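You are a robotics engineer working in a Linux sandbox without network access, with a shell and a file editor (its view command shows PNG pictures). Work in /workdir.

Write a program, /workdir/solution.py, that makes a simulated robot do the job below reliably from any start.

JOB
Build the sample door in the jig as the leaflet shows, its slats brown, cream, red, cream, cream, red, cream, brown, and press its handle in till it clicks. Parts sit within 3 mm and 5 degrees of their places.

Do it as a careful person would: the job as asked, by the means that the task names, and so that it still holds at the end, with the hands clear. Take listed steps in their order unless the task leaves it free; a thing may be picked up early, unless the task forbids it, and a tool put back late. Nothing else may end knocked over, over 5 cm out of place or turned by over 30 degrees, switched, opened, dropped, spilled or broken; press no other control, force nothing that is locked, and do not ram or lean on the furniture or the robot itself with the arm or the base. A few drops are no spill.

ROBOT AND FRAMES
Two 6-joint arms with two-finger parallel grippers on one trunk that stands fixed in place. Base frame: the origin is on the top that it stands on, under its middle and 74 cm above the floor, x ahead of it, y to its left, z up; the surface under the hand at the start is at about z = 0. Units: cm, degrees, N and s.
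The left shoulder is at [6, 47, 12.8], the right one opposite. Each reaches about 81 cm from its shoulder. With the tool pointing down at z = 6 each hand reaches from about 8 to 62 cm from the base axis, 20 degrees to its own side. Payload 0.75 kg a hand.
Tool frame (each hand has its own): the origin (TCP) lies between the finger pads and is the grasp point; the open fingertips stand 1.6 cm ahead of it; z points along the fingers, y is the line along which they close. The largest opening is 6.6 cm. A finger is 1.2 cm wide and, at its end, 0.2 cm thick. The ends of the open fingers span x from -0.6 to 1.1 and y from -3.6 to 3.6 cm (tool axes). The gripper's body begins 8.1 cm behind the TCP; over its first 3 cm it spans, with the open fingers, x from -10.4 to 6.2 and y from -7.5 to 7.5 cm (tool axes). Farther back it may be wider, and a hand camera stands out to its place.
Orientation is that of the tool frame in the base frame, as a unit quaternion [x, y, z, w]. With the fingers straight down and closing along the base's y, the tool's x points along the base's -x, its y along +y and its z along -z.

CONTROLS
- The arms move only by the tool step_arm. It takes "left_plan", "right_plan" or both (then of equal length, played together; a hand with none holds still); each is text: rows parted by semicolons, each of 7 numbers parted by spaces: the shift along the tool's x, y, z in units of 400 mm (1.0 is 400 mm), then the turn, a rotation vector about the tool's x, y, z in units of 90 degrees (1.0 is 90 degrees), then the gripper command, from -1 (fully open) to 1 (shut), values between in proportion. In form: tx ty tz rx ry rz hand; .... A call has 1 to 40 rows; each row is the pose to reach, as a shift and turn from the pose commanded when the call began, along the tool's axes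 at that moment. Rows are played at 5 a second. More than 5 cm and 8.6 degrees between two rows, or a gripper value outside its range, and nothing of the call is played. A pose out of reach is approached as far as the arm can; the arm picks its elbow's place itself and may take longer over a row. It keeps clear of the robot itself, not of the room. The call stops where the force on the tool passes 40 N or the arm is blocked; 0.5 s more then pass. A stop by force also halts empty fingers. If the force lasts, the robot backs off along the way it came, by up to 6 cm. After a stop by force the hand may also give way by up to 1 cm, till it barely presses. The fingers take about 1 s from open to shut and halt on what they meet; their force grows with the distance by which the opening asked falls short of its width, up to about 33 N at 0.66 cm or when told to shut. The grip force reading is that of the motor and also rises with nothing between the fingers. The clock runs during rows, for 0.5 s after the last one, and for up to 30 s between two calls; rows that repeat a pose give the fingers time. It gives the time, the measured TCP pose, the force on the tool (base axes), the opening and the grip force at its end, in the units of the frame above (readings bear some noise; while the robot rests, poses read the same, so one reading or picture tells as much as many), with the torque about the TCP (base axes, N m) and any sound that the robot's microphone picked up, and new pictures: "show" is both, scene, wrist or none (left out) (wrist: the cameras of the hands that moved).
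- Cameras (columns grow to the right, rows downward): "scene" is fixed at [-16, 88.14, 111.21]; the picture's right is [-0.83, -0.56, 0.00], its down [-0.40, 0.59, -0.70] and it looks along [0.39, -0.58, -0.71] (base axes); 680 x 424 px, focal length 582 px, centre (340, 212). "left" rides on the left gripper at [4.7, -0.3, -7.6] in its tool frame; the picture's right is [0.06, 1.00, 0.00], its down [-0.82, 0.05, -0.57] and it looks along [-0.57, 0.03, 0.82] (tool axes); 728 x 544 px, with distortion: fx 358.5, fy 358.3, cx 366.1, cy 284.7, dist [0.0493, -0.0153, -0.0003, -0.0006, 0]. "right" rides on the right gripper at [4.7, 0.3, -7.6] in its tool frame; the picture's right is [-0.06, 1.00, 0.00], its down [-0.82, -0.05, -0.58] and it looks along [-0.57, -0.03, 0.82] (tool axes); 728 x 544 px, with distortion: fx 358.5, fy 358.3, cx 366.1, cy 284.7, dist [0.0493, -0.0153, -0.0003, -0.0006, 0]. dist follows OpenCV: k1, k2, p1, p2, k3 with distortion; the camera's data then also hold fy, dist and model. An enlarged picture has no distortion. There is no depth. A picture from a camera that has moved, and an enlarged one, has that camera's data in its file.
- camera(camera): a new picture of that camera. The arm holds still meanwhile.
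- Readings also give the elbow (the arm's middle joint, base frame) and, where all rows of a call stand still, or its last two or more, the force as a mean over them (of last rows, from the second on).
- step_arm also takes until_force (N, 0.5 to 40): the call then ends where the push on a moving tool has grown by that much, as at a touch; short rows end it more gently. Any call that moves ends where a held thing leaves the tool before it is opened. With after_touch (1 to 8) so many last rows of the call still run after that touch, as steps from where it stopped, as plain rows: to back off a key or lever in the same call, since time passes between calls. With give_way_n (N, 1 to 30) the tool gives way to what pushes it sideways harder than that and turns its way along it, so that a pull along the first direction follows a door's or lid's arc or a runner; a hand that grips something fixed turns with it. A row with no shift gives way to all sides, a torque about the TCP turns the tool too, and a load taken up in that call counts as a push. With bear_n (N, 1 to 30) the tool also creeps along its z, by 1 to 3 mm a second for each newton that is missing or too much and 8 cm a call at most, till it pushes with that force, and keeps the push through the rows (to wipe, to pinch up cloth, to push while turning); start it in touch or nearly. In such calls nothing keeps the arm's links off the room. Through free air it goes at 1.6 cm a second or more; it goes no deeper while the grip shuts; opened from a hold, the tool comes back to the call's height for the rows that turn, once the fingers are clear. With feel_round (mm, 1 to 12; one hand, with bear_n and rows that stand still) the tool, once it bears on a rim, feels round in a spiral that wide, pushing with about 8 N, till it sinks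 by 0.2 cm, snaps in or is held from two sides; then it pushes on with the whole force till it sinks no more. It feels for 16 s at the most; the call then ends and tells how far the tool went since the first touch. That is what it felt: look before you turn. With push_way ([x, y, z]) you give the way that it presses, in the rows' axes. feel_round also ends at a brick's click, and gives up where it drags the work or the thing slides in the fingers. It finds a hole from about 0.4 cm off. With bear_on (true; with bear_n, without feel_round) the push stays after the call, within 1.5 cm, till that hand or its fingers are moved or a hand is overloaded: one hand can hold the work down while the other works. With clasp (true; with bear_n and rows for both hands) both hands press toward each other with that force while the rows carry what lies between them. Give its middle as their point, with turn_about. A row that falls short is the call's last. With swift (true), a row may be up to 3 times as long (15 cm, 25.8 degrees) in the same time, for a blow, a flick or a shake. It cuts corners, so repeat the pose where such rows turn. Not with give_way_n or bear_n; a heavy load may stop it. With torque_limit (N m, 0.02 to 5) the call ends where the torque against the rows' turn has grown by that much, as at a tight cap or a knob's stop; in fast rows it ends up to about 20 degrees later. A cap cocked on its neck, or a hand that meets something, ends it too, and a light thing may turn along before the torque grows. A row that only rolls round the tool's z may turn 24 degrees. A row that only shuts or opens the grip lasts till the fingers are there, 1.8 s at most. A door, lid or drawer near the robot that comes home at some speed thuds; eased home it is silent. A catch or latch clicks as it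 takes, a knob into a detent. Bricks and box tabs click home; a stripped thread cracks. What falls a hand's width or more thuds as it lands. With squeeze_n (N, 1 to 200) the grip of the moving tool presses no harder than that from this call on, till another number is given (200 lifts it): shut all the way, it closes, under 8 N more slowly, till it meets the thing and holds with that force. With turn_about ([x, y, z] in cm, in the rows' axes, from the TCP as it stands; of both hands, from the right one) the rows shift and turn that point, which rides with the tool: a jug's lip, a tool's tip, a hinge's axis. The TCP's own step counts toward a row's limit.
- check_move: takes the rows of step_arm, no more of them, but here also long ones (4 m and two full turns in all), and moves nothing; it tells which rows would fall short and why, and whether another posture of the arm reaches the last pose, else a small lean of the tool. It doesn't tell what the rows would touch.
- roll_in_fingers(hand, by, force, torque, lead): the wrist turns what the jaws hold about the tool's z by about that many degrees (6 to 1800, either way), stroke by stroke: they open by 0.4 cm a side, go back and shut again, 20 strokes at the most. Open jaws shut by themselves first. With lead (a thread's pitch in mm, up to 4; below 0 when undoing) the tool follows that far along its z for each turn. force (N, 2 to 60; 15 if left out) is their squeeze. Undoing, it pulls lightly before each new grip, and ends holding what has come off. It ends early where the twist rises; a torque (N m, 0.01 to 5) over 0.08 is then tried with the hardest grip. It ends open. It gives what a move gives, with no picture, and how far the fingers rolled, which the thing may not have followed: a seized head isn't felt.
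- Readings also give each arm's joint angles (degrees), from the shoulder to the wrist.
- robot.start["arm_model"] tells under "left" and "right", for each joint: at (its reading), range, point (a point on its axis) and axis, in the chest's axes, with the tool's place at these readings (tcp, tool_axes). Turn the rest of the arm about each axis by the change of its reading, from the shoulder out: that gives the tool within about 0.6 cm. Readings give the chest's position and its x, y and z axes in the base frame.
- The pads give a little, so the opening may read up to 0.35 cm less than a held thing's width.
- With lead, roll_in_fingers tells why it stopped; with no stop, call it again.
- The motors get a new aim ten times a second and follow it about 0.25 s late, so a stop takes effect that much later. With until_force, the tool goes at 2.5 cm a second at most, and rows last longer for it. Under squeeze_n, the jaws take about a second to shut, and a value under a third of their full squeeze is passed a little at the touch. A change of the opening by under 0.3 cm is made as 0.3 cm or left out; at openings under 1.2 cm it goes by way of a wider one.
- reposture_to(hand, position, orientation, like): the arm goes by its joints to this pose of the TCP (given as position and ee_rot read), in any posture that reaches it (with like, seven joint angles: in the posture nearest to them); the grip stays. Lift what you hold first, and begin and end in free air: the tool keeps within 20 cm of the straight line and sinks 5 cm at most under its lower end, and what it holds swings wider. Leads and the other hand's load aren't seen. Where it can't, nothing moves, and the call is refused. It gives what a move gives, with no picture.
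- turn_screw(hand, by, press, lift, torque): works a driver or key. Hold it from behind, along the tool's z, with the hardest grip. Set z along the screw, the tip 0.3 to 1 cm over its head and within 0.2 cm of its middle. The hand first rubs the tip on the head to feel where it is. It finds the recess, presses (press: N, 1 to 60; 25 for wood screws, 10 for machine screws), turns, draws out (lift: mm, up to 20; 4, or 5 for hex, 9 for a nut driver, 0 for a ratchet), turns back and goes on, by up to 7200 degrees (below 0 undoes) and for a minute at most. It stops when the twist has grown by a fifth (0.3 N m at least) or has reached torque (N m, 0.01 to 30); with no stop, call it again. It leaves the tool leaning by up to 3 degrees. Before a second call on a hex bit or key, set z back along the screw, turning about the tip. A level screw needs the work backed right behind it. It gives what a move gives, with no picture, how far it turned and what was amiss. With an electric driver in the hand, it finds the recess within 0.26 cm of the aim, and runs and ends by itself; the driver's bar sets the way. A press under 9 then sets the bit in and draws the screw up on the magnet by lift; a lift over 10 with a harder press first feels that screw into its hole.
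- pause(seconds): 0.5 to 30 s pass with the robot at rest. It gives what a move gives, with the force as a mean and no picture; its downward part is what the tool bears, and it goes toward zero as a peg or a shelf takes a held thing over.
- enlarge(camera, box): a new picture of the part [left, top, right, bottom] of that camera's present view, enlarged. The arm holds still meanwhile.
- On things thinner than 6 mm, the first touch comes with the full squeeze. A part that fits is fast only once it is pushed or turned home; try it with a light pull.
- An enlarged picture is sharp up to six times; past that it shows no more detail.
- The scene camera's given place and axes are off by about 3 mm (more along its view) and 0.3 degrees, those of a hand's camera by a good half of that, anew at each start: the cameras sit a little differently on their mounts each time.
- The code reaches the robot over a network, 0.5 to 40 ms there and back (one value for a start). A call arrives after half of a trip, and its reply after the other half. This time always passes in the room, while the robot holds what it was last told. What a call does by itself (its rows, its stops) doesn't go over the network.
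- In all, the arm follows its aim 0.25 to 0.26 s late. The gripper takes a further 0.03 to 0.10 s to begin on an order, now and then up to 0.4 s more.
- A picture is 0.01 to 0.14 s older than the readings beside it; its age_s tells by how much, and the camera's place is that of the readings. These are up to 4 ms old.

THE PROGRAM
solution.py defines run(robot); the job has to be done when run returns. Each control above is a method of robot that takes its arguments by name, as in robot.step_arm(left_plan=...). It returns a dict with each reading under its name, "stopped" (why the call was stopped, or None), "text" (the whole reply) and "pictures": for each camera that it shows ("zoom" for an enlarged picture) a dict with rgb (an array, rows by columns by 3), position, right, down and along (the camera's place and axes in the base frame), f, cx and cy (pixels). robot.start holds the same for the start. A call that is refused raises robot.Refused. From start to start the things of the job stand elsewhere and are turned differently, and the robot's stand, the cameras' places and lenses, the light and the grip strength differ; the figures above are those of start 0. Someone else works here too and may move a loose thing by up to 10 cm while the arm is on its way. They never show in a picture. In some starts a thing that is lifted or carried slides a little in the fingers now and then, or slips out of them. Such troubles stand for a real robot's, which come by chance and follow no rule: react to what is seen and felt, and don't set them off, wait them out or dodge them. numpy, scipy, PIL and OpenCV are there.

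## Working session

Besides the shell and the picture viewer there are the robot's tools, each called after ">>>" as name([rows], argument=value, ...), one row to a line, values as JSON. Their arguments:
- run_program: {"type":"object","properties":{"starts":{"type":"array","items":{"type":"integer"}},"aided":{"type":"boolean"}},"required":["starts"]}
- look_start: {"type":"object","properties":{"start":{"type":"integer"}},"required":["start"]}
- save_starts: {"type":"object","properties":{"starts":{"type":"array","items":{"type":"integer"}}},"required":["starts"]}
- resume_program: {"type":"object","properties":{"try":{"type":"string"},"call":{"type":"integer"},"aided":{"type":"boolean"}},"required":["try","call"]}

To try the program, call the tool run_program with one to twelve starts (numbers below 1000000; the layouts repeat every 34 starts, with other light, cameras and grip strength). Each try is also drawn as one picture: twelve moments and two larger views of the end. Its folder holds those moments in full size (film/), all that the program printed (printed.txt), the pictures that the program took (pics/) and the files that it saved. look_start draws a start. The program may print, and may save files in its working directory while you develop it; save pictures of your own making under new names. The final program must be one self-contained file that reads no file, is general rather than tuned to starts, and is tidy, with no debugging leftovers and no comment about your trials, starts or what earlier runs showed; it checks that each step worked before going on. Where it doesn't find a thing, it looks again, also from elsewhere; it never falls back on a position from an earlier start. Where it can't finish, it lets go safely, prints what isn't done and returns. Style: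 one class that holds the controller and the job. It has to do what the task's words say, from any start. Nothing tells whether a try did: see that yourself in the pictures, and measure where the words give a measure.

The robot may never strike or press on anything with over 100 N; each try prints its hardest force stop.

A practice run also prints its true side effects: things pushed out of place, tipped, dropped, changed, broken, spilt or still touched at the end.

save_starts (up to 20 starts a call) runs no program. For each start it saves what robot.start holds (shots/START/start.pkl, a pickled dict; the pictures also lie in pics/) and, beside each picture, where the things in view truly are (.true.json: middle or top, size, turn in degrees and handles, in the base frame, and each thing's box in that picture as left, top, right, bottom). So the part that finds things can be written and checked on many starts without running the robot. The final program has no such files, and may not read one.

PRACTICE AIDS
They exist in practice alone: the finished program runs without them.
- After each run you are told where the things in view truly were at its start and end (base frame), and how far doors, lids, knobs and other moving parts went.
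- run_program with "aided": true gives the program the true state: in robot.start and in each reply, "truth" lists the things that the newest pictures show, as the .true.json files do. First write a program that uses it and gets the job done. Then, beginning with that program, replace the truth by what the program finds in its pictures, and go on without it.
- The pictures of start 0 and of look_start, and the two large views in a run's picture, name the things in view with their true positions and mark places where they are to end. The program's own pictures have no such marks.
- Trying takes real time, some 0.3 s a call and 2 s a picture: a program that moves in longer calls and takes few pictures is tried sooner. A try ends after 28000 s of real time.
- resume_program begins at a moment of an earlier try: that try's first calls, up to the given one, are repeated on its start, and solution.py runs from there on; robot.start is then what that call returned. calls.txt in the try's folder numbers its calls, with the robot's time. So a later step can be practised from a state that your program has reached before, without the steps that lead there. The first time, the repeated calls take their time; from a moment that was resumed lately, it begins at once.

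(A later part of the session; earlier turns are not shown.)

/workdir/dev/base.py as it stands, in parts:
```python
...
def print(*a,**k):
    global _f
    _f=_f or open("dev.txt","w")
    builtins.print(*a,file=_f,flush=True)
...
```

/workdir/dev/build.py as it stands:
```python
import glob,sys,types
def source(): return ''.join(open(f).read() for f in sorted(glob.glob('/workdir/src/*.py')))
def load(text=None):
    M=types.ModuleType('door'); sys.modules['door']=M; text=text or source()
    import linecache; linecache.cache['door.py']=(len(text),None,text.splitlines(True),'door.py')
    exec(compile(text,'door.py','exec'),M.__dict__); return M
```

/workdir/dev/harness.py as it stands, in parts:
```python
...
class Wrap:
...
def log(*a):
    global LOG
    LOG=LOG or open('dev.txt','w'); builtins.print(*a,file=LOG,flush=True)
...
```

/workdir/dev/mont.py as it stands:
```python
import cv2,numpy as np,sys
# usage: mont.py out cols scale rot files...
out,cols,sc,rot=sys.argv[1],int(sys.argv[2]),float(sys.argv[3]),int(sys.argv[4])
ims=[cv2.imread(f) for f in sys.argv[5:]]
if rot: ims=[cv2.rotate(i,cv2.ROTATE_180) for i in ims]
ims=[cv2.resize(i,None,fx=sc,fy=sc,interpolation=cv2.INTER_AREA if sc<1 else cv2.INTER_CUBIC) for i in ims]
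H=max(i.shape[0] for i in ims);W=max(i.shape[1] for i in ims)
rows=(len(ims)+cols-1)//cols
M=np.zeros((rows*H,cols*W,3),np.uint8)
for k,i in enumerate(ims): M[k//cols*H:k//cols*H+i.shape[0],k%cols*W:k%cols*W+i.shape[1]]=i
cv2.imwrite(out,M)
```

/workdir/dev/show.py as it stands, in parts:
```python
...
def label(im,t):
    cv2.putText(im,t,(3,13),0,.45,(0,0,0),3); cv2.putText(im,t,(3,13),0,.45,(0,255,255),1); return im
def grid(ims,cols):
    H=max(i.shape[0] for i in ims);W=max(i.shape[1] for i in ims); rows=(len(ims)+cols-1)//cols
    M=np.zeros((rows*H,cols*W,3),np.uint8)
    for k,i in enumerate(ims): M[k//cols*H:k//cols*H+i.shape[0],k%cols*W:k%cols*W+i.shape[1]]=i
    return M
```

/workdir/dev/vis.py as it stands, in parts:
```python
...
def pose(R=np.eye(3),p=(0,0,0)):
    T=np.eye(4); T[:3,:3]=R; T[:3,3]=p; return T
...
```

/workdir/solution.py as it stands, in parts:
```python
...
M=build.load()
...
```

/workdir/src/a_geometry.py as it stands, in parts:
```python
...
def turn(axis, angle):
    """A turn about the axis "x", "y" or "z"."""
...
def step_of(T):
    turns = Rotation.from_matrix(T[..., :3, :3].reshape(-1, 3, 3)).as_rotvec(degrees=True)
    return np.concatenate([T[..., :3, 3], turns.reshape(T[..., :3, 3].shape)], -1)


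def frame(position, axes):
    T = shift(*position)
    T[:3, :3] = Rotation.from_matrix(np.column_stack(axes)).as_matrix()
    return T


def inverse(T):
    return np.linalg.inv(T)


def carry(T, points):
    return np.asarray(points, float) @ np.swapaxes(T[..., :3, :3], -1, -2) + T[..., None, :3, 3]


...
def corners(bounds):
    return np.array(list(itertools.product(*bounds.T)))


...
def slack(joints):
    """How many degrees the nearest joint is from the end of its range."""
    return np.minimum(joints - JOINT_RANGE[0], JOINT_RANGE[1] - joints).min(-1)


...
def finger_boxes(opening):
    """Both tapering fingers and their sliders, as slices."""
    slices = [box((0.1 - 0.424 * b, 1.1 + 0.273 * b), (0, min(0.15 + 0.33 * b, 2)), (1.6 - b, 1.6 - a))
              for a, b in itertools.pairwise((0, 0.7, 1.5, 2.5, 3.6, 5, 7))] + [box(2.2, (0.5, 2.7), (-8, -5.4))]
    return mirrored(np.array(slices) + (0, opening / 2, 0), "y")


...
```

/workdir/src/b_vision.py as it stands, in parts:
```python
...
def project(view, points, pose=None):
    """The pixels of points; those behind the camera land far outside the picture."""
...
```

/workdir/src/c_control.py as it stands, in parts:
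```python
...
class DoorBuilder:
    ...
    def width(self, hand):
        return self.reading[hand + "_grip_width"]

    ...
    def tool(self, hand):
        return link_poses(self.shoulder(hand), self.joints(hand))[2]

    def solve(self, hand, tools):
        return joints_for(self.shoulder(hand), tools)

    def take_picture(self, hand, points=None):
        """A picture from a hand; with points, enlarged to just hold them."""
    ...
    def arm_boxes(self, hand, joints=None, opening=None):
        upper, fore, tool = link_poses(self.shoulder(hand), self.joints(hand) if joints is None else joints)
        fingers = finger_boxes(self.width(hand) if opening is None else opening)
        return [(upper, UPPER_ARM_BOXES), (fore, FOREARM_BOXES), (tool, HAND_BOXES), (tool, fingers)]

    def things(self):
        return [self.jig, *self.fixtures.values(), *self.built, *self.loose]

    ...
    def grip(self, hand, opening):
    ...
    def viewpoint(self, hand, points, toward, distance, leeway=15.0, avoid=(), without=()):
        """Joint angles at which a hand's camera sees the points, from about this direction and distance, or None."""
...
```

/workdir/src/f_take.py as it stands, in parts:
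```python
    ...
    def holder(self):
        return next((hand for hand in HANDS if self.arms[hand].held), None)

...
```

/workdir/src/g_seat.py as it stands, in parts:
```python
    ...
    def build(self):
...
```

```bash
cd /workdir && cat > dev/ck.py <<'EOF'
import pickle,numpy as np,sys,glob
sys.path.insert(0,'/workdir/dev'); import build,harness; M=build.load()
np.set_printoptions(suppress=True,precision=2,linewidth=200)
def calls(run): return pickle.load(open(f'/workdir/runs/{run}/calls.pkl','rb'))
def load(run,n):
    ck=pickle.load(open(f'/workdir/runs/{run}/ck_{n}.pkl','rb')); d=M.DoorBuilder.__new__(M.DoorBuilder); d.__dict__.update(ck[0])
    d.reading=reading(run,n); harness.upgrade(M,d)
    return d
def reading(run,n): return [r for m,name,k,r in calls(run) if m<=n and 'left_position' in r][-1]
EOF
cat >> dev/harness.py <<'EOF'
def upgrade(M,d):
    for t in d.things()+[a.held for a in d.arms.values() if a.held]: t.shape=M.SHAPES[t.kind]
EOF
python - <<'EOF'
import sys; sys.path.insert(0,'/workdir/dev')
from ck import *
d=load('016_start23',228)
for n in (224,225,226,227):
    d.reading=reading('016_start23',n); T=d.tool('right')
    print(n,T[:3,3],T[:3,:3].T.round(2).tolist(),[M.carry(T,M.corners(b))[:,2].min().round(2) for b in M.HAND_BOXES],M.carry(T,np.vstack([M.corners(b) for b in M.finger_boxes(d.width('right'))]))[:,2].min())
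b=M.carry(T,M.corners(M.HAND_BOXES[0])); print(b[b[:,2]<3])
for t in d.things(): print(t.kind,t.pose[:3,3])
for run in('016_start3','016_start23'):
  for f in sorted(glob.glob(f'runs/{run}/ck_*.pkl'),key=lambda s:int(s.split('_')[-1][:-4])):
    n=int(f.split('_')[-1][:-4]); d=load(run,n); h=d.holder()
    if h: p=d.arms[h].held; print(run,n,len(d.built),h,p.kind,p.hold.side,p.hold.spot,p.hold.lean,M.step_of(M.inverse(p.hold.pose)@M.inverse(p.grasp)))
EOF
```

```text
224 [40.54  8.51  8.63] [[-0.56, 0.83, -0.03], [-0.08, -0.01, 1.0], [0.82, 0.56, 0.07]] [np.float64(0.38), np.float64(5.43), np.float64(5.67), np.float64(5.55), np.float64(6.56), np.float64(3.2)] 4.56761862090072
225 [40.53  8.54  8.75] [[-0.56, 0.82, -0.03], [-0.08, -0.02, 1.0], [0.82, 0.57, 0.07]] [np.float64(0.46), np.float64(5.51), np.float64(5.72), np.float64(5.61), np.float64(6.65), np.float64(3.24)] 4.309182919997213
226 [38.3   6.68  8.13] [[-0.56, 0.83, -0.04], [-0.08, -0.01, 1.0], [0.82, 0.56, 0.07]] [np.float64(-0.1), np.float64(4.98), np.float64(5.28), np.float64(5.14), np.float64(6.05), np.float64(2.77)] 3.7332281214065537
227 [35.57  4.65  8.23] [[-0.56, 0.83, -0.03], [-0.08, -0.02, 1.0], [0.83, 0.56, 0.07]] [np.float64(-0.05), np.float64(5.0), np.float64(5.18), np.float64(5.09), np.float64(6.16), np.float64(2.74)] 1.6215955680778134
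[[28.71 -2.38  0.04]
 [30.94 -0.87  0.24]
 [26.7   0.61 -0.05]
 [28.93  2.11  0.15]]
jig [41.14  9.96 -0.  ]
leaflet [59.09 42.82 -0.  ]
stand [26.94 -7.05 -0.  ]
stile [41.22 19.07 12.82]
stile [41.05  0.84 12.82]
rail [41.14  9.96  4.5 ]
slat [41.14  9.96  6.8 ]
slat [48.6  38.48  0.8 ]
slat [39.89 37.46  0.8 ]
slat [50.93 19.9   0.8 ]
slat [32.62 16.57  0.8 ]
slat [14.2  30.03  0.8 ]
slat [26.13 35.31  0.8 ]
slotted rail [ 53.16 -36.69   1.5 ]
handle [54.85  0.77  0.67]
rail [ 13.95 -29.18   1.5 ]
016_start3 55 0 right stile 3 0 12 [ 0.04  0.06  0.08 -0.06  0.    0.  ]
016_start3 83 1 right stile 3 2 0 [ 0.04 -0.02  0.02  0.31 -0.11 -0.05]
016_start3 86 1 right stile 3 2 0 [ 0.04 -0.02  0.02  0.31 -0.11 -0.05]
016_start3 88 1 right stile 3 2 0 [ 0.04 -0.02  0.02  0.31 -0.11 -0.05]
016_start3 90 1 right stile 3 2 0 [ 0.04 -0.02  0.02  0.31 -0.11 -0.05]
016_start3 92 1 right stile 3 2 0 [ 0.04 -0.02  0.02  0.31 -0.11 -0.05]
016_start3 94 1 right stile 3 2 0 [ 0.04 -0.02  0.02  0.31 -0.11 -0.05]
016_start3 96 1 right stile 3 2 0 [ 0.04 -0.02  0.02  0.31 -0.11 -0.05]
016_start3 120 2 right rail 0 -3 0 [ 0.04 -0.01  0.16  0.07  0.23  0.03]
016_start3 128 2 right rail 0 -3 0 [ 0.04 -0.01  0.16  0.07  0.23  0.03]
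016_start3 138 2 right rail 0 -3 0 [ 1.06 -0.57  0.38  1.36  1.15 -2.03]
016_start3 152 2 right rail 0 -3 0 [ 1.15 -0.75  0.4   0.93  1.89 -2.02]
016_start3 158 2 right rail 0 -3 0 [ 1.15 -0.75  0.4   0.93  1.89 -2.02]
016_start3 166 2 right rail 0 -3 0 [ 1.15 -0.75  0.4   0.93  1.89 -2.02]
016_start3 180 2 left rail 3 1 35 [ 0.06 -0.01  0.06  0.02  0.04 -0.2 ]
016_start23 56 0 right stile 3 -2 0 [ 0.01  0.08  0.12 -0.19  0.04  0.21]
016_start23 74 0 right stile 3 -2 0 [-0.1  -0.29  0.18 -0.13 -0.23  0.72]
016_start23 90 0 left stile 1 2 -25 [-0.01 -0.16 -0.06  0.31  0.06  0.2 ]
016_start23 128 1 right stile 3 2 0 [-0.04 -0.04  0.01  0.17 -0.14 -0.48]
016_start23 130 1 right stile 3 2 0 [-0.04 -0.04  0.01  0.17 -0.14 -0.48]
016_start23 155 2 left rail 0 3 0 [-0.07  0.14  0.17  0.02 -0.07  0.2 ]
016_start23 172 2 right rail 3 0 -35 [ 0.05 -0.03  0.06  0.6  -0.37 -0.32]
016_start23 195 3 left slat 0 -3 0 [ 0.07  0.06  0.12 -0.08  0.08 -0.02]
016_start23 212 3 right slat 3 0 35 [ 0.08  0.1   0.01 -0.1  -0.02  0.03]
016_start23 240 4 left slat 0 -3 0 [ 0.01  0.14  0.17 -0.11 -0.31 -0.12]
016_start23 259 4 left slat 0 -3 0 [ 0.15  0.1   0.06 -1.42 -0.28 -0.19]
016_start23 276 4 right slat 3 0 35 [ 0.12 -0.09  0.04  0.04  0.39 -0.38]
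016_start23 315 5 left slat 0 -3 0 [ 0.02  0.02  0.1   0.05  0.07 -0.03]
016_start23 333 5 right slat 3 0 35 [ 0.07 -0.15  0.1   0.21 -0.17  0.42]
016_start23 361 6 left slat 0 3 0 [ 0.07 -0.03 -0.03 -0.09  0.31  0.1 ]
016_start23 365 6 left slat 0 3 0 [ 0.07 -0.03 -0.03 -0.09  0.31  0.1 ]
016_start23 379 6 right slat 3 0 -35 [-0.09  0.07 -0.17  0.17  0.11 -0.26]
016_start23 409 7 right rail 0 4 12 [ 0.01 -0.01  0.17  0.08  0.08 -0.03]
016_start23 426 7 right rail 0 4 12 [-0.08 -0.07  0.22 -1.78  0.19  0.11]
016_start23 442 7 left rail 3 0 0 [ 0.04 -0.02  0.09  0.13  0.2  -0.37]
016_start23 472 8 left slat 0 3 0 [-0.02  0.11  0.02 -0.49 -0.6   0.09]
016_start23 490 8 left slat 0 3 0 [ 0.11 -0.18 -0.21 -1.07 -0.45  0.15]
016_start23 502 8 left slat 0 3 0 [ 0.82  0.   -0.3  -0.31 -0.57 -0.43]
016_start23 515 8 right slat 3 -1 -25 [-0.08 -0.01  0.05 -0.26 -0.34  0.06]
016_start23 543 9 left slat 0 3 0 [ 0.08  0.04  0.03  0.12 -0.02 -0.34]
016_start23 557 9 right slat 3 0 -35 [ 0.03 -0.01  0.18  0.15  0.3   0.53]
016_start23 590 10 left slat 0 -4 0 [-0.05 -0.14  0.31  0.27 -0.03 -0.21]
016_start23 606 10 right slat 3 0 25 [-0.16  0.03 -0.09 -0.19 -0.08  0.21]
016_start23 644 11 left slat 0 -5 -12 [-0.09 -0.    0.03  0.33 -0.   -0.29]
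016_start23 657 11 right slat 3 0 -12 [-0.   -0.    0.06 -0.38  0.33 -0.56]
016_start23 682 12 right slotted rail 0 -5 -12 [-0.02 -0.07 -0.01  0.07  0.04  0.29]
016_start23 702 12 left slotted rail 1 0 0 [-0.13 -0.07 -0.04 -0.43  0.29 -0.05]
016_start23 733 13 right handle 3 -1 -45 [ 0.22 -0.09  0.14 -0.09  0.25  0.06]
```

```bash
cd /workdir && cp solution.py dev/sol_main.py && cat dev/show.py && cat > solution.py <<'EOF'
import sys; sys.path.insert(0,'/workdir/dev')
from harness import *
M=build.load()
def run(robot):
    w=Wrap(robot); d=M.DoorBuilder(w); out=[]
    T=M.frame((28,0,18),[(0,1,0),(0,0,1),(1,0,0)])@M.turn('y',60)
    j=d.solve('right',T); log(j,M.slack(j))
    d.go('left',M.PARKED['left']); d.go('right',j)
    T=d.tool('right'); pts=M.carry(T,M.corners(M.box(3,8,(-12,2))))
    for k,way in enumerate((T[:3,0],-T[:3,0],T[:3,2]+0.2*T[:3,0])):
        jj=d.viewpoint('left',pts,way,24,10,avoid=d.arm_boxes('right'))
        if jj is None: log('none',k); continue
        try: d.go('left',jj)
        except M.Setback: log('no way',k); continue
        for o in (6.6,3.0,1.4):
            d.grip('right',o); v=d.take_picture('left'); out.append((k,o,d.width('right'),d.tool('right'),v))
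    pickle.dump(out,open('hand.pkl','wb'))
EOF
```

```text
import numpy as np, cv2
def overlay(M,view,bodies,others=(),sc=1.,crop=None,size=None):
    f=M.freedom([view],view.pose,[1,0,0,0,0,0]); s=M.visible_sites(view,list(bodies),list(others),[f])
    im=np.ascontiguousarray(view.rgb[...,::-1]); o=np.zeros(2)
    if crop is not None and len(s.pixel):
        lo=np.maximum(s.pixel.min(0)-crop,0).astype(int); hi=np.minimum(s.pixel.max(0)+crop,view.size).astype(int); im=im[lo[1]:hi[1],lo[0]:hi[0]]; o=lo
    if size: sc=min(size[0]/im.shape[1],size[1]/im.shape[0])
    im=cv2.resize(im,None,fx=sc,fy=sc,interpolation=cv2.INTER_CUBIC if sc>1 else cv2.INTER_AREA)
    for p,a in zip(s.pixel,s.along):
        P=[tuple(np.round((((p+k*a*.6)-o+.5)*sc-.5)*16).astype(int).tolist()) for k in(-1,1)]
        cv2.line(im,P[0],P[1],(255,0,255),1,cv2.LINE_AA,4)
    return im
def label(im,t):
    cv2.putText(im,t,(3,13),0,.45,(0,0,0),3); cv2.putText(im,t,(3,13),0,.45,(0,255,255),1); return im
def grid(ims,cols):
    H=max(i.shape[0] for i in ims);W=max(i.shape[1] for i in ims); rows=(len(ims)+cols-1)//cols
    M=np.zeros((rows*H,cols*W,3),np.uint8)
    for k,i in enumerate(ims): M[k//cols*H:k//cols*H+i.shape[0],k%cols*W:k%cols*W+i.shape[1]]=i
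    return M
```

>>> run_program(starts=[23])

```text
start 23: the program ran to its end; ended at 39 s after 21 calls; force stops 0; side effects: none; picture: runs/017_start23/film.png
truly, at the start (base frame, cm): grooved oak stile middle [37.1, -19.1, 1.0], turned -104.0 degrees; grooved oak stile middle [45.4, -28.9, 1.0], turned -90.0 degrees; plain oak rail middle [23.7, 12.9, 1.5], turned -116.0 degrees; walnut slat middle [43.1, 39.8, 0.8], turned -88.0 degrees; maple slat middle [13.9, 29.8, 0.8], turned -109.0 degrees; cherry slat middle [47.9, 38.6, 0.8], turned -80.0 degrees; maple slat middle [39.3, 37.4, 0.8], turned -93.0 degrees; plain oak rail middle [14.2, -29.6, 1.5], turned -175.0 degrees; maple slat middle [50.8, 20.3, 0.8], turned -86.0 degrees; cherry slat middle [25.8, 35.1, 0.8], turned -62.0 degrees; maple slat middle [33.4, 51.4, 0.8], turned 88.0 degrees; walnut slat middle [32.4, 16.4, 0.8], turned -95.0 degrees; slotted oak rail middle [53.3, -36.6, 1.5], turned 178.0 degrees; brass carrying handle middle [54.8, 1.0, 0.7], turned 84.0 degrees; leaflet middle [67.4, 43.0, 13.3], turned -90.0 degrees
truly, at the end (base frame, cm): grooved oak stile middle [37.1, -19.1, 1.0], turned -104.0 degrees; grooved oak stile middle [45.4, -28.9, 1.0], turned -90.0 degrees; plain oak rail middle [23.7, 12.9, 1.5], turned -116.0 degrees; walnut slat middle [43.1, 39.8, 0.8], turned -88.0 degrees; maple slat middle [13.9, 29.8, 0.8], turned -109.0 degrees; cherry slat middle [47.9, 38.6, 0.8], turned -80.0 degrees; maple slat middle [39.3, 37.4, 0.8], turned -93.0 degrees; plain oak rail middle [14.2, -29.6, 1.5], turned -175.0 degrees; maple slat middle [50.8, 20.3, 0.8], turned -86.0 degrees; cherry slat middle [25.8, 35.1, 0.8], turned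 -62.0 degrees; maple slat middle [33.4, 51.4, 0.8], turned 88.0 degrees; walnut slat middle [32.4, 16.4, 0.8], turned -95.0 degrees; slotted oak rail middle [53.3, -36.6, 1.5], turned 178.0 degrees; brass carrying handle middle [54.8, 1.0, 0.7], turned 84.0 degrees
```

```bash
cd /workdir && cp dev/sol_main.py solution.py && cat runs/017_start23/dev.txt && python - <<'EOF'
import sys; sys.path.insert(0,'/workdir/dev')
from ck import *
import cv2,show,itertools
out=pickle.load(open('runs/017_start23/hand.pkl','rb')); ims=[]
for k,o,w,T,v in out:
    im=(255*(v.rgb[...,::-1]/255.)**0.55).astype(np.uint8).copy()
    for b in M.HAND_BOXES[:1]:
        c=M.corners(b); P=M.project(v,M.carry(T,c))
        for i,j in itertools.combinations(range(8),2):
            if (c[i]!=c[j]).sum()==1: cv2.line(im,tuple(P[i].astype(int).tolist()),tuple(P[j].astype(int).tolist()),(255,0,255),1)
    ims.append(show.label(cv2.resize(im,None,fx=.66,fy=.66,interpolation=cv2.INTER_AREA),f'{k} {w}'))
cv2.imwrite('pics/m.png',show.grid(ims,3))
EOF
```

```text
[  67.98   12.81  126.46 -169.52   49.74  -96.82] 0.48174760597456157
none 1
```

View /workdir/pics/m.png

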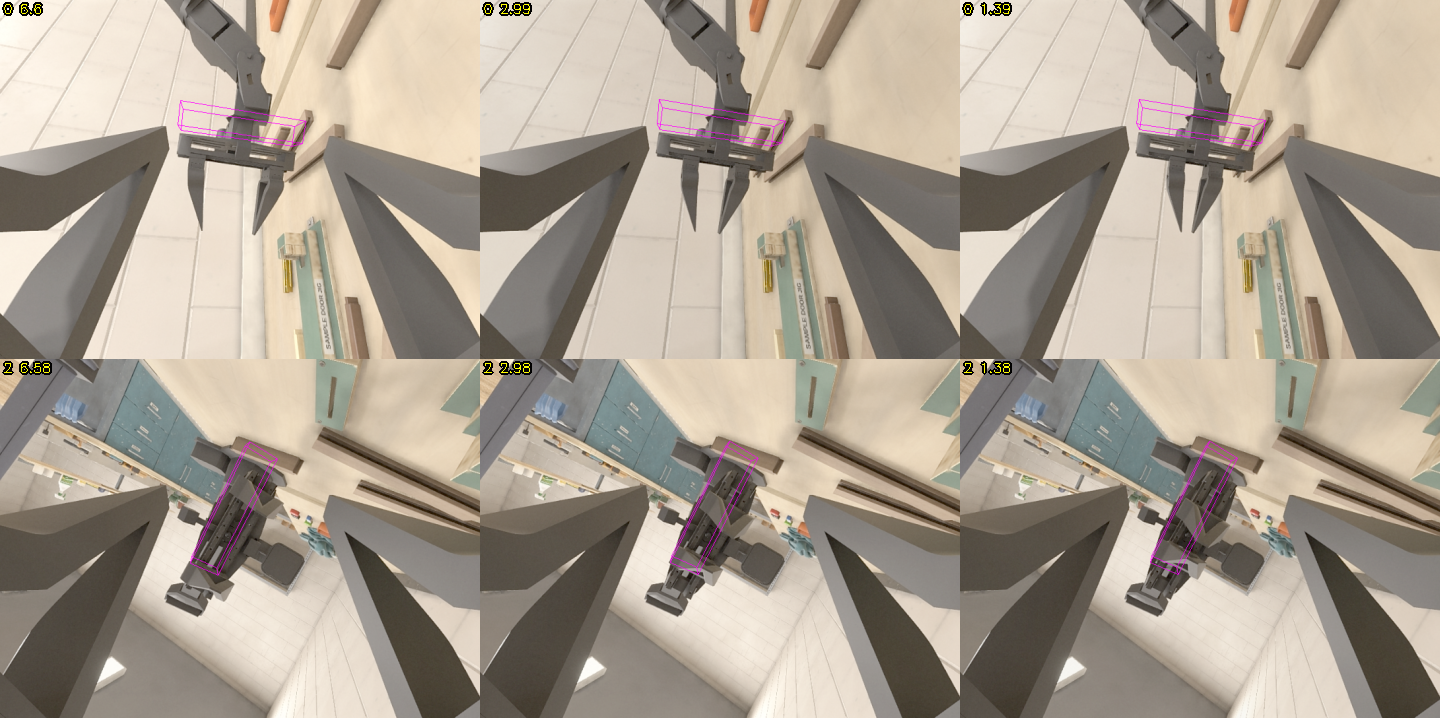

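```bash
cd /workdir && cat dev/t_plan.py dev/fake.py dev/edit.py && ls runs/015_start0 runs/015_start0/pics | head -70 | tr '\n' ' '; python - <<'EOF'
import json
for s in (0,5,17,30):
    t=json.load(open(f'shots/{s}/pics/000_scene.true.json'))['things']
    print(s,[x for x in t if 'handle' in x['name']])
EOF
```

```text
from harness import *
import fake,glob
M=fake.M; globals().update({k:v for k,v in M.__dict__.items() if k[0]!='_'})
verbose='-v' in sys.argv
for run in [a for a in sys.argv[1:] if a!='-v']:
    st=int(run.split('start')[-1]); d=DoorBuilder(fake.Fake(st%34)); arms=d.arms
    restore(d,(glob.glob(f'../runs/{run}/ck_survey.pkl') or sorted(glob.glob(f'../runs/{run}/ck_*.pkl'),key=lambda f:int(f.split('ck_')[1][:-4])))[0]); d.arms=arms
    d.loose=true_parts(M,st); out=[]; t=time.time()
    for p in d.loose: p.stuff={'walnut':'brown','maple':'cream','cherry':'red'}.get(p.wood,p.wood)
    for step,(kind,stuff) in enumerate(STEPS):
        place=d.place_for(step); C=[p for p in d.loose if (p.kind,p.stuff)==(kind,stuff)]; p=None
        for part in C:
            p=d.plan_pick(part,place)
            if p: break
            out.append(f'[NO {kind} {part.pose[:2,3].round()} {np.degrees(np.arctan2(*part.pose[1::-1,0])):.0f}]')
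        if p:
            g=p.grasp; s=d.good_seatings(p.hand,part,place,[g]); txt='d'
            if not s:
                r=d.plan_handover(p.hand,part,g,d.good_seatings(OTHER[p.hand],part,place,d.grasps(part),40)); txt='h' if r else '[NO HANDOVER]'
                s=d.good_seatings(OTHER[p.hand],part,place,[r[0]]) if r else None
            out.append(p.hand[0]+txt+(f'{s[0].grasp.side}' if s and kind=='handle' else '')+(f'({s[0].route[-1,2,3]-place[2,3]:.0f})' if s and s[0].route[-1,2,3]-place[2,3]>1.5 else ''))
            if verbose and s: s=s[0]; print(f'{kind:6.6} {p.hand[0]} s{g.spot:+.0f} l{g.lean:+.0f} c{p.cost:.1f} | {s.hand[0]} k{s.grasp.side} s{s.grasp.spot:+.0f} l{s.grasp.lean:+.0f} c{s.cost:.1f}')
        d.loose=[o for o in d.loose if o is not part]; part.pose=part.place=place; d.built.append(part)
    print(st,d.jig.pose[:2,3].round(),' '.join(out),'%.0fs'%(time.time()-t),flush=True)
# smoke test without the simulator
import pickle,sys,os,numpy as np
sys.path.insert(0,'/workdir'); sys.path.insert(0,'/workdir/dev')
import build; M=build.load()
from scipy.spatial.transform import Rotation
class Fake:
    class Refused(Exception): pass
    def __init__(s,n):
        s.start=pickle.load(open(f'/workdir/shots/{n}/start.pkl','rb')); s.r=dict(s.start); s.T={}; s.M={}
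        for h in M.HANDS:
            s.T[h]=M.frame(s.r[h+'_position'],Rotation.from_quat(s.r[h+'_ee_rot']).as_matrix().T); s.M[h]=M.inverse(s.T[h])@M.view_of(s.start['pictures'][h]).pose
    def step_arm(s,**k):
        s.r=dict(s.r)
        for h in M.HANDS:
            if h+'_plan' in k:
                rows=np.array([[float(x) for x in r.split()] for r in k[h+'_plan'].split(';')]); T=s.T[h]=s.T[h]@M.pose_of(rows[-1,:6]*([40]*3+[90]*3))
                s.r[h+'_position']=T[:3,3]; s.r[h+'_ee_rot']=Rotation.from_matrix(T[:3,:3]).as_quat(); s.r['time_s']+=.5+.2*len(rows); s.r[h+'_grip_width']=3.3*(1-rows[-1,6])
        return s.r
    def camera(s,camera):
        T=s.T[camera]@s.M[camera]; p=dict(s.start['pictures'][camera],position=T[:3,3],right=T[:3,0],down=T[:3,1],along=T[:3,2]); return dict(pictures={camera:p,'zoom':p})
    def reposture_to(s,**k): return dict(s.r,stopped=None)
    def enlarge(s,camera,box): return s.camera(camera)
if __name__=='__main__':
    os.makedirs('/tmp/start3',exist_ok=True); os.chdir('/tmp/start3')
    import solution; solution.run(Fake(3))
"""edit.py: reads stdin with blocks '@@ file' followed by defs; replaces same-named defs (top level or methods) or appends."""
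import sys,re,ast,textwrap
def spans(text):
    out={}; L=text.splitlines(True)
    starts=[(i,m) for i,l in enumerate(L) if (m:=re.match(r'^(    )?def (\w+)',l))]
    top=None
    for i,m in starts:
        ind=len(m.group(1) or '')
        if ind==4:
            k=i
            while k>=0 and not re.match(r'^(def|class) ',L[k]): k-=1
            if k>=0 and L[k].startswith('def'): continue
        j=i+1
        while j<len(L) and (not L[j].strip() or len(L[j])-len(L[j].lstrip())>ind): j+=1
        while not L[j-1].strip(): j-=1
        out[(ind,m.group(2))]=(i,j)
    return out,L
import glob
for block in re.split(r'^@@ *',sys.stdin.read(),flags=re.M)[1:]:
    head,body=block.split('\n',1); head=head.split(); S,B=spans(body); after=head[0] if head else None
    if after=='delete':
        for name in head[1:]:
            for f in sorted(glob.glob('/workdir/src/*.py')):
                s,L=spans(open(f).read())
                for k in[(0,name),(4,name)]:
                    if k in s:
                        a,b=s[k]
                        while a>0 and not L[a-1].strip(): a-=1
                        open(f,'w').write(''.join(L[:a]+L[b:])); print('deleted',name)
        continue
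    for key,(i,j) in sorted(S.items(),key=lambda t:t[1]):
        new=B[i:j]; done=False
        for f in sorted(glob.glob('/workdir/src/*.py')):
            s,L=spans(open(f).read())
            if key in s: a,b=s[key]; open(f,'w').write(''.join(L[:a]+new+L[b:])); done=True; break
        if not done:
            for f in sorted(glob.glob('/workdir/src/*.py')):
                s,L=spans(open(f).read())
                if (key[0],after) in s: a,b=s[(key[0],after)]; open(f,'w').write(''.join(L[:b]+['\n']*(1 if key[0] else 2)+new+L[b:])); done=True; break
        if not done: print('NOT PLACED',key)
        after=key[1]
runs/015_start0: V.pkl calls.txt ck_survey.pkl dev.txt film film.png fits pics printed.txt solution.py  runs/015_start0/pics: 000_left.json 000_left.png 000_right.json 000_right.png 000_scene.json 000_scene.png 003_left.json 003_left.png 006_left.json 006_left.png 008_left.json 008_left.png 011_left.json 011_left.png 015_left.json 015_left.png 019_left.json 019_left.png 022_right.json 022_right.png 025_right.json 025_right.png 027_right.json 027_right.png 030_right.json 030_right.png 035_right.json 035_right.png 038_left.json 038_left.png 040_right.json 040_right.png 043_left.json 043_left.png 045_left.json 045_left.png 048_right.json 048_right.png 050_right.json 050_right.png 053_right.json 053_right.png 055_right.json 055_right.png 058_left.json 058_left.png 060_left.json 060_left.png 063_left.json 063_left.png 065_left.json 065_left.png 068_right.json 068_right.png 070_right.json 070_right.png 074_left.json 0 [{'name': 'brass carrying handle', 'centre': [34.6, -0.9, 0.8], 'size': [8.4, 1.4, 4.1], 'yaw': -88.0, 'tilt': 96, 'foot_top_z': [-0.1, 1.7], 'box': [374, 221, 385, 232]}]
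5 [{'name': 'brass carrying handle', 'centre': [30.4, -31.7, 0.7], 'size': [8.4, 1.4, 4.1], 'yaw': -39.0, 'tilt': 92, 'foot_top_z': [-0.1, 1.4], 'box': [329, 138, 359, 156]}]
17 [{'name': 'brass carrying handle', 'centre': [29.3, -19.3, 0.8], 'size': [8.4, 1.4, 4.1], 'yaw': -89.0, 'tilt': 95, 'foot_top_z': [-0.1, 1.7], 'box': [424, 165, 459, 191]}]
30 [{'name': 'brass carrying handle', 'centre': [38.1, -8.0, 0.9], 'size': [8.4, 1.4, 4.1], 'yaw': 0.0, 'tilt': 100, 'foot_top_z': [-0.1, 2.0], 'box': [397, 259, 428, 269]}]
```

```bash
cd /workdir && python dev/mont.py pics/m.png 2 0.9 0 runs/015_start0/pics/0{08_left,15_left,27_right,22_right}.png
```

```text
(no output)
```

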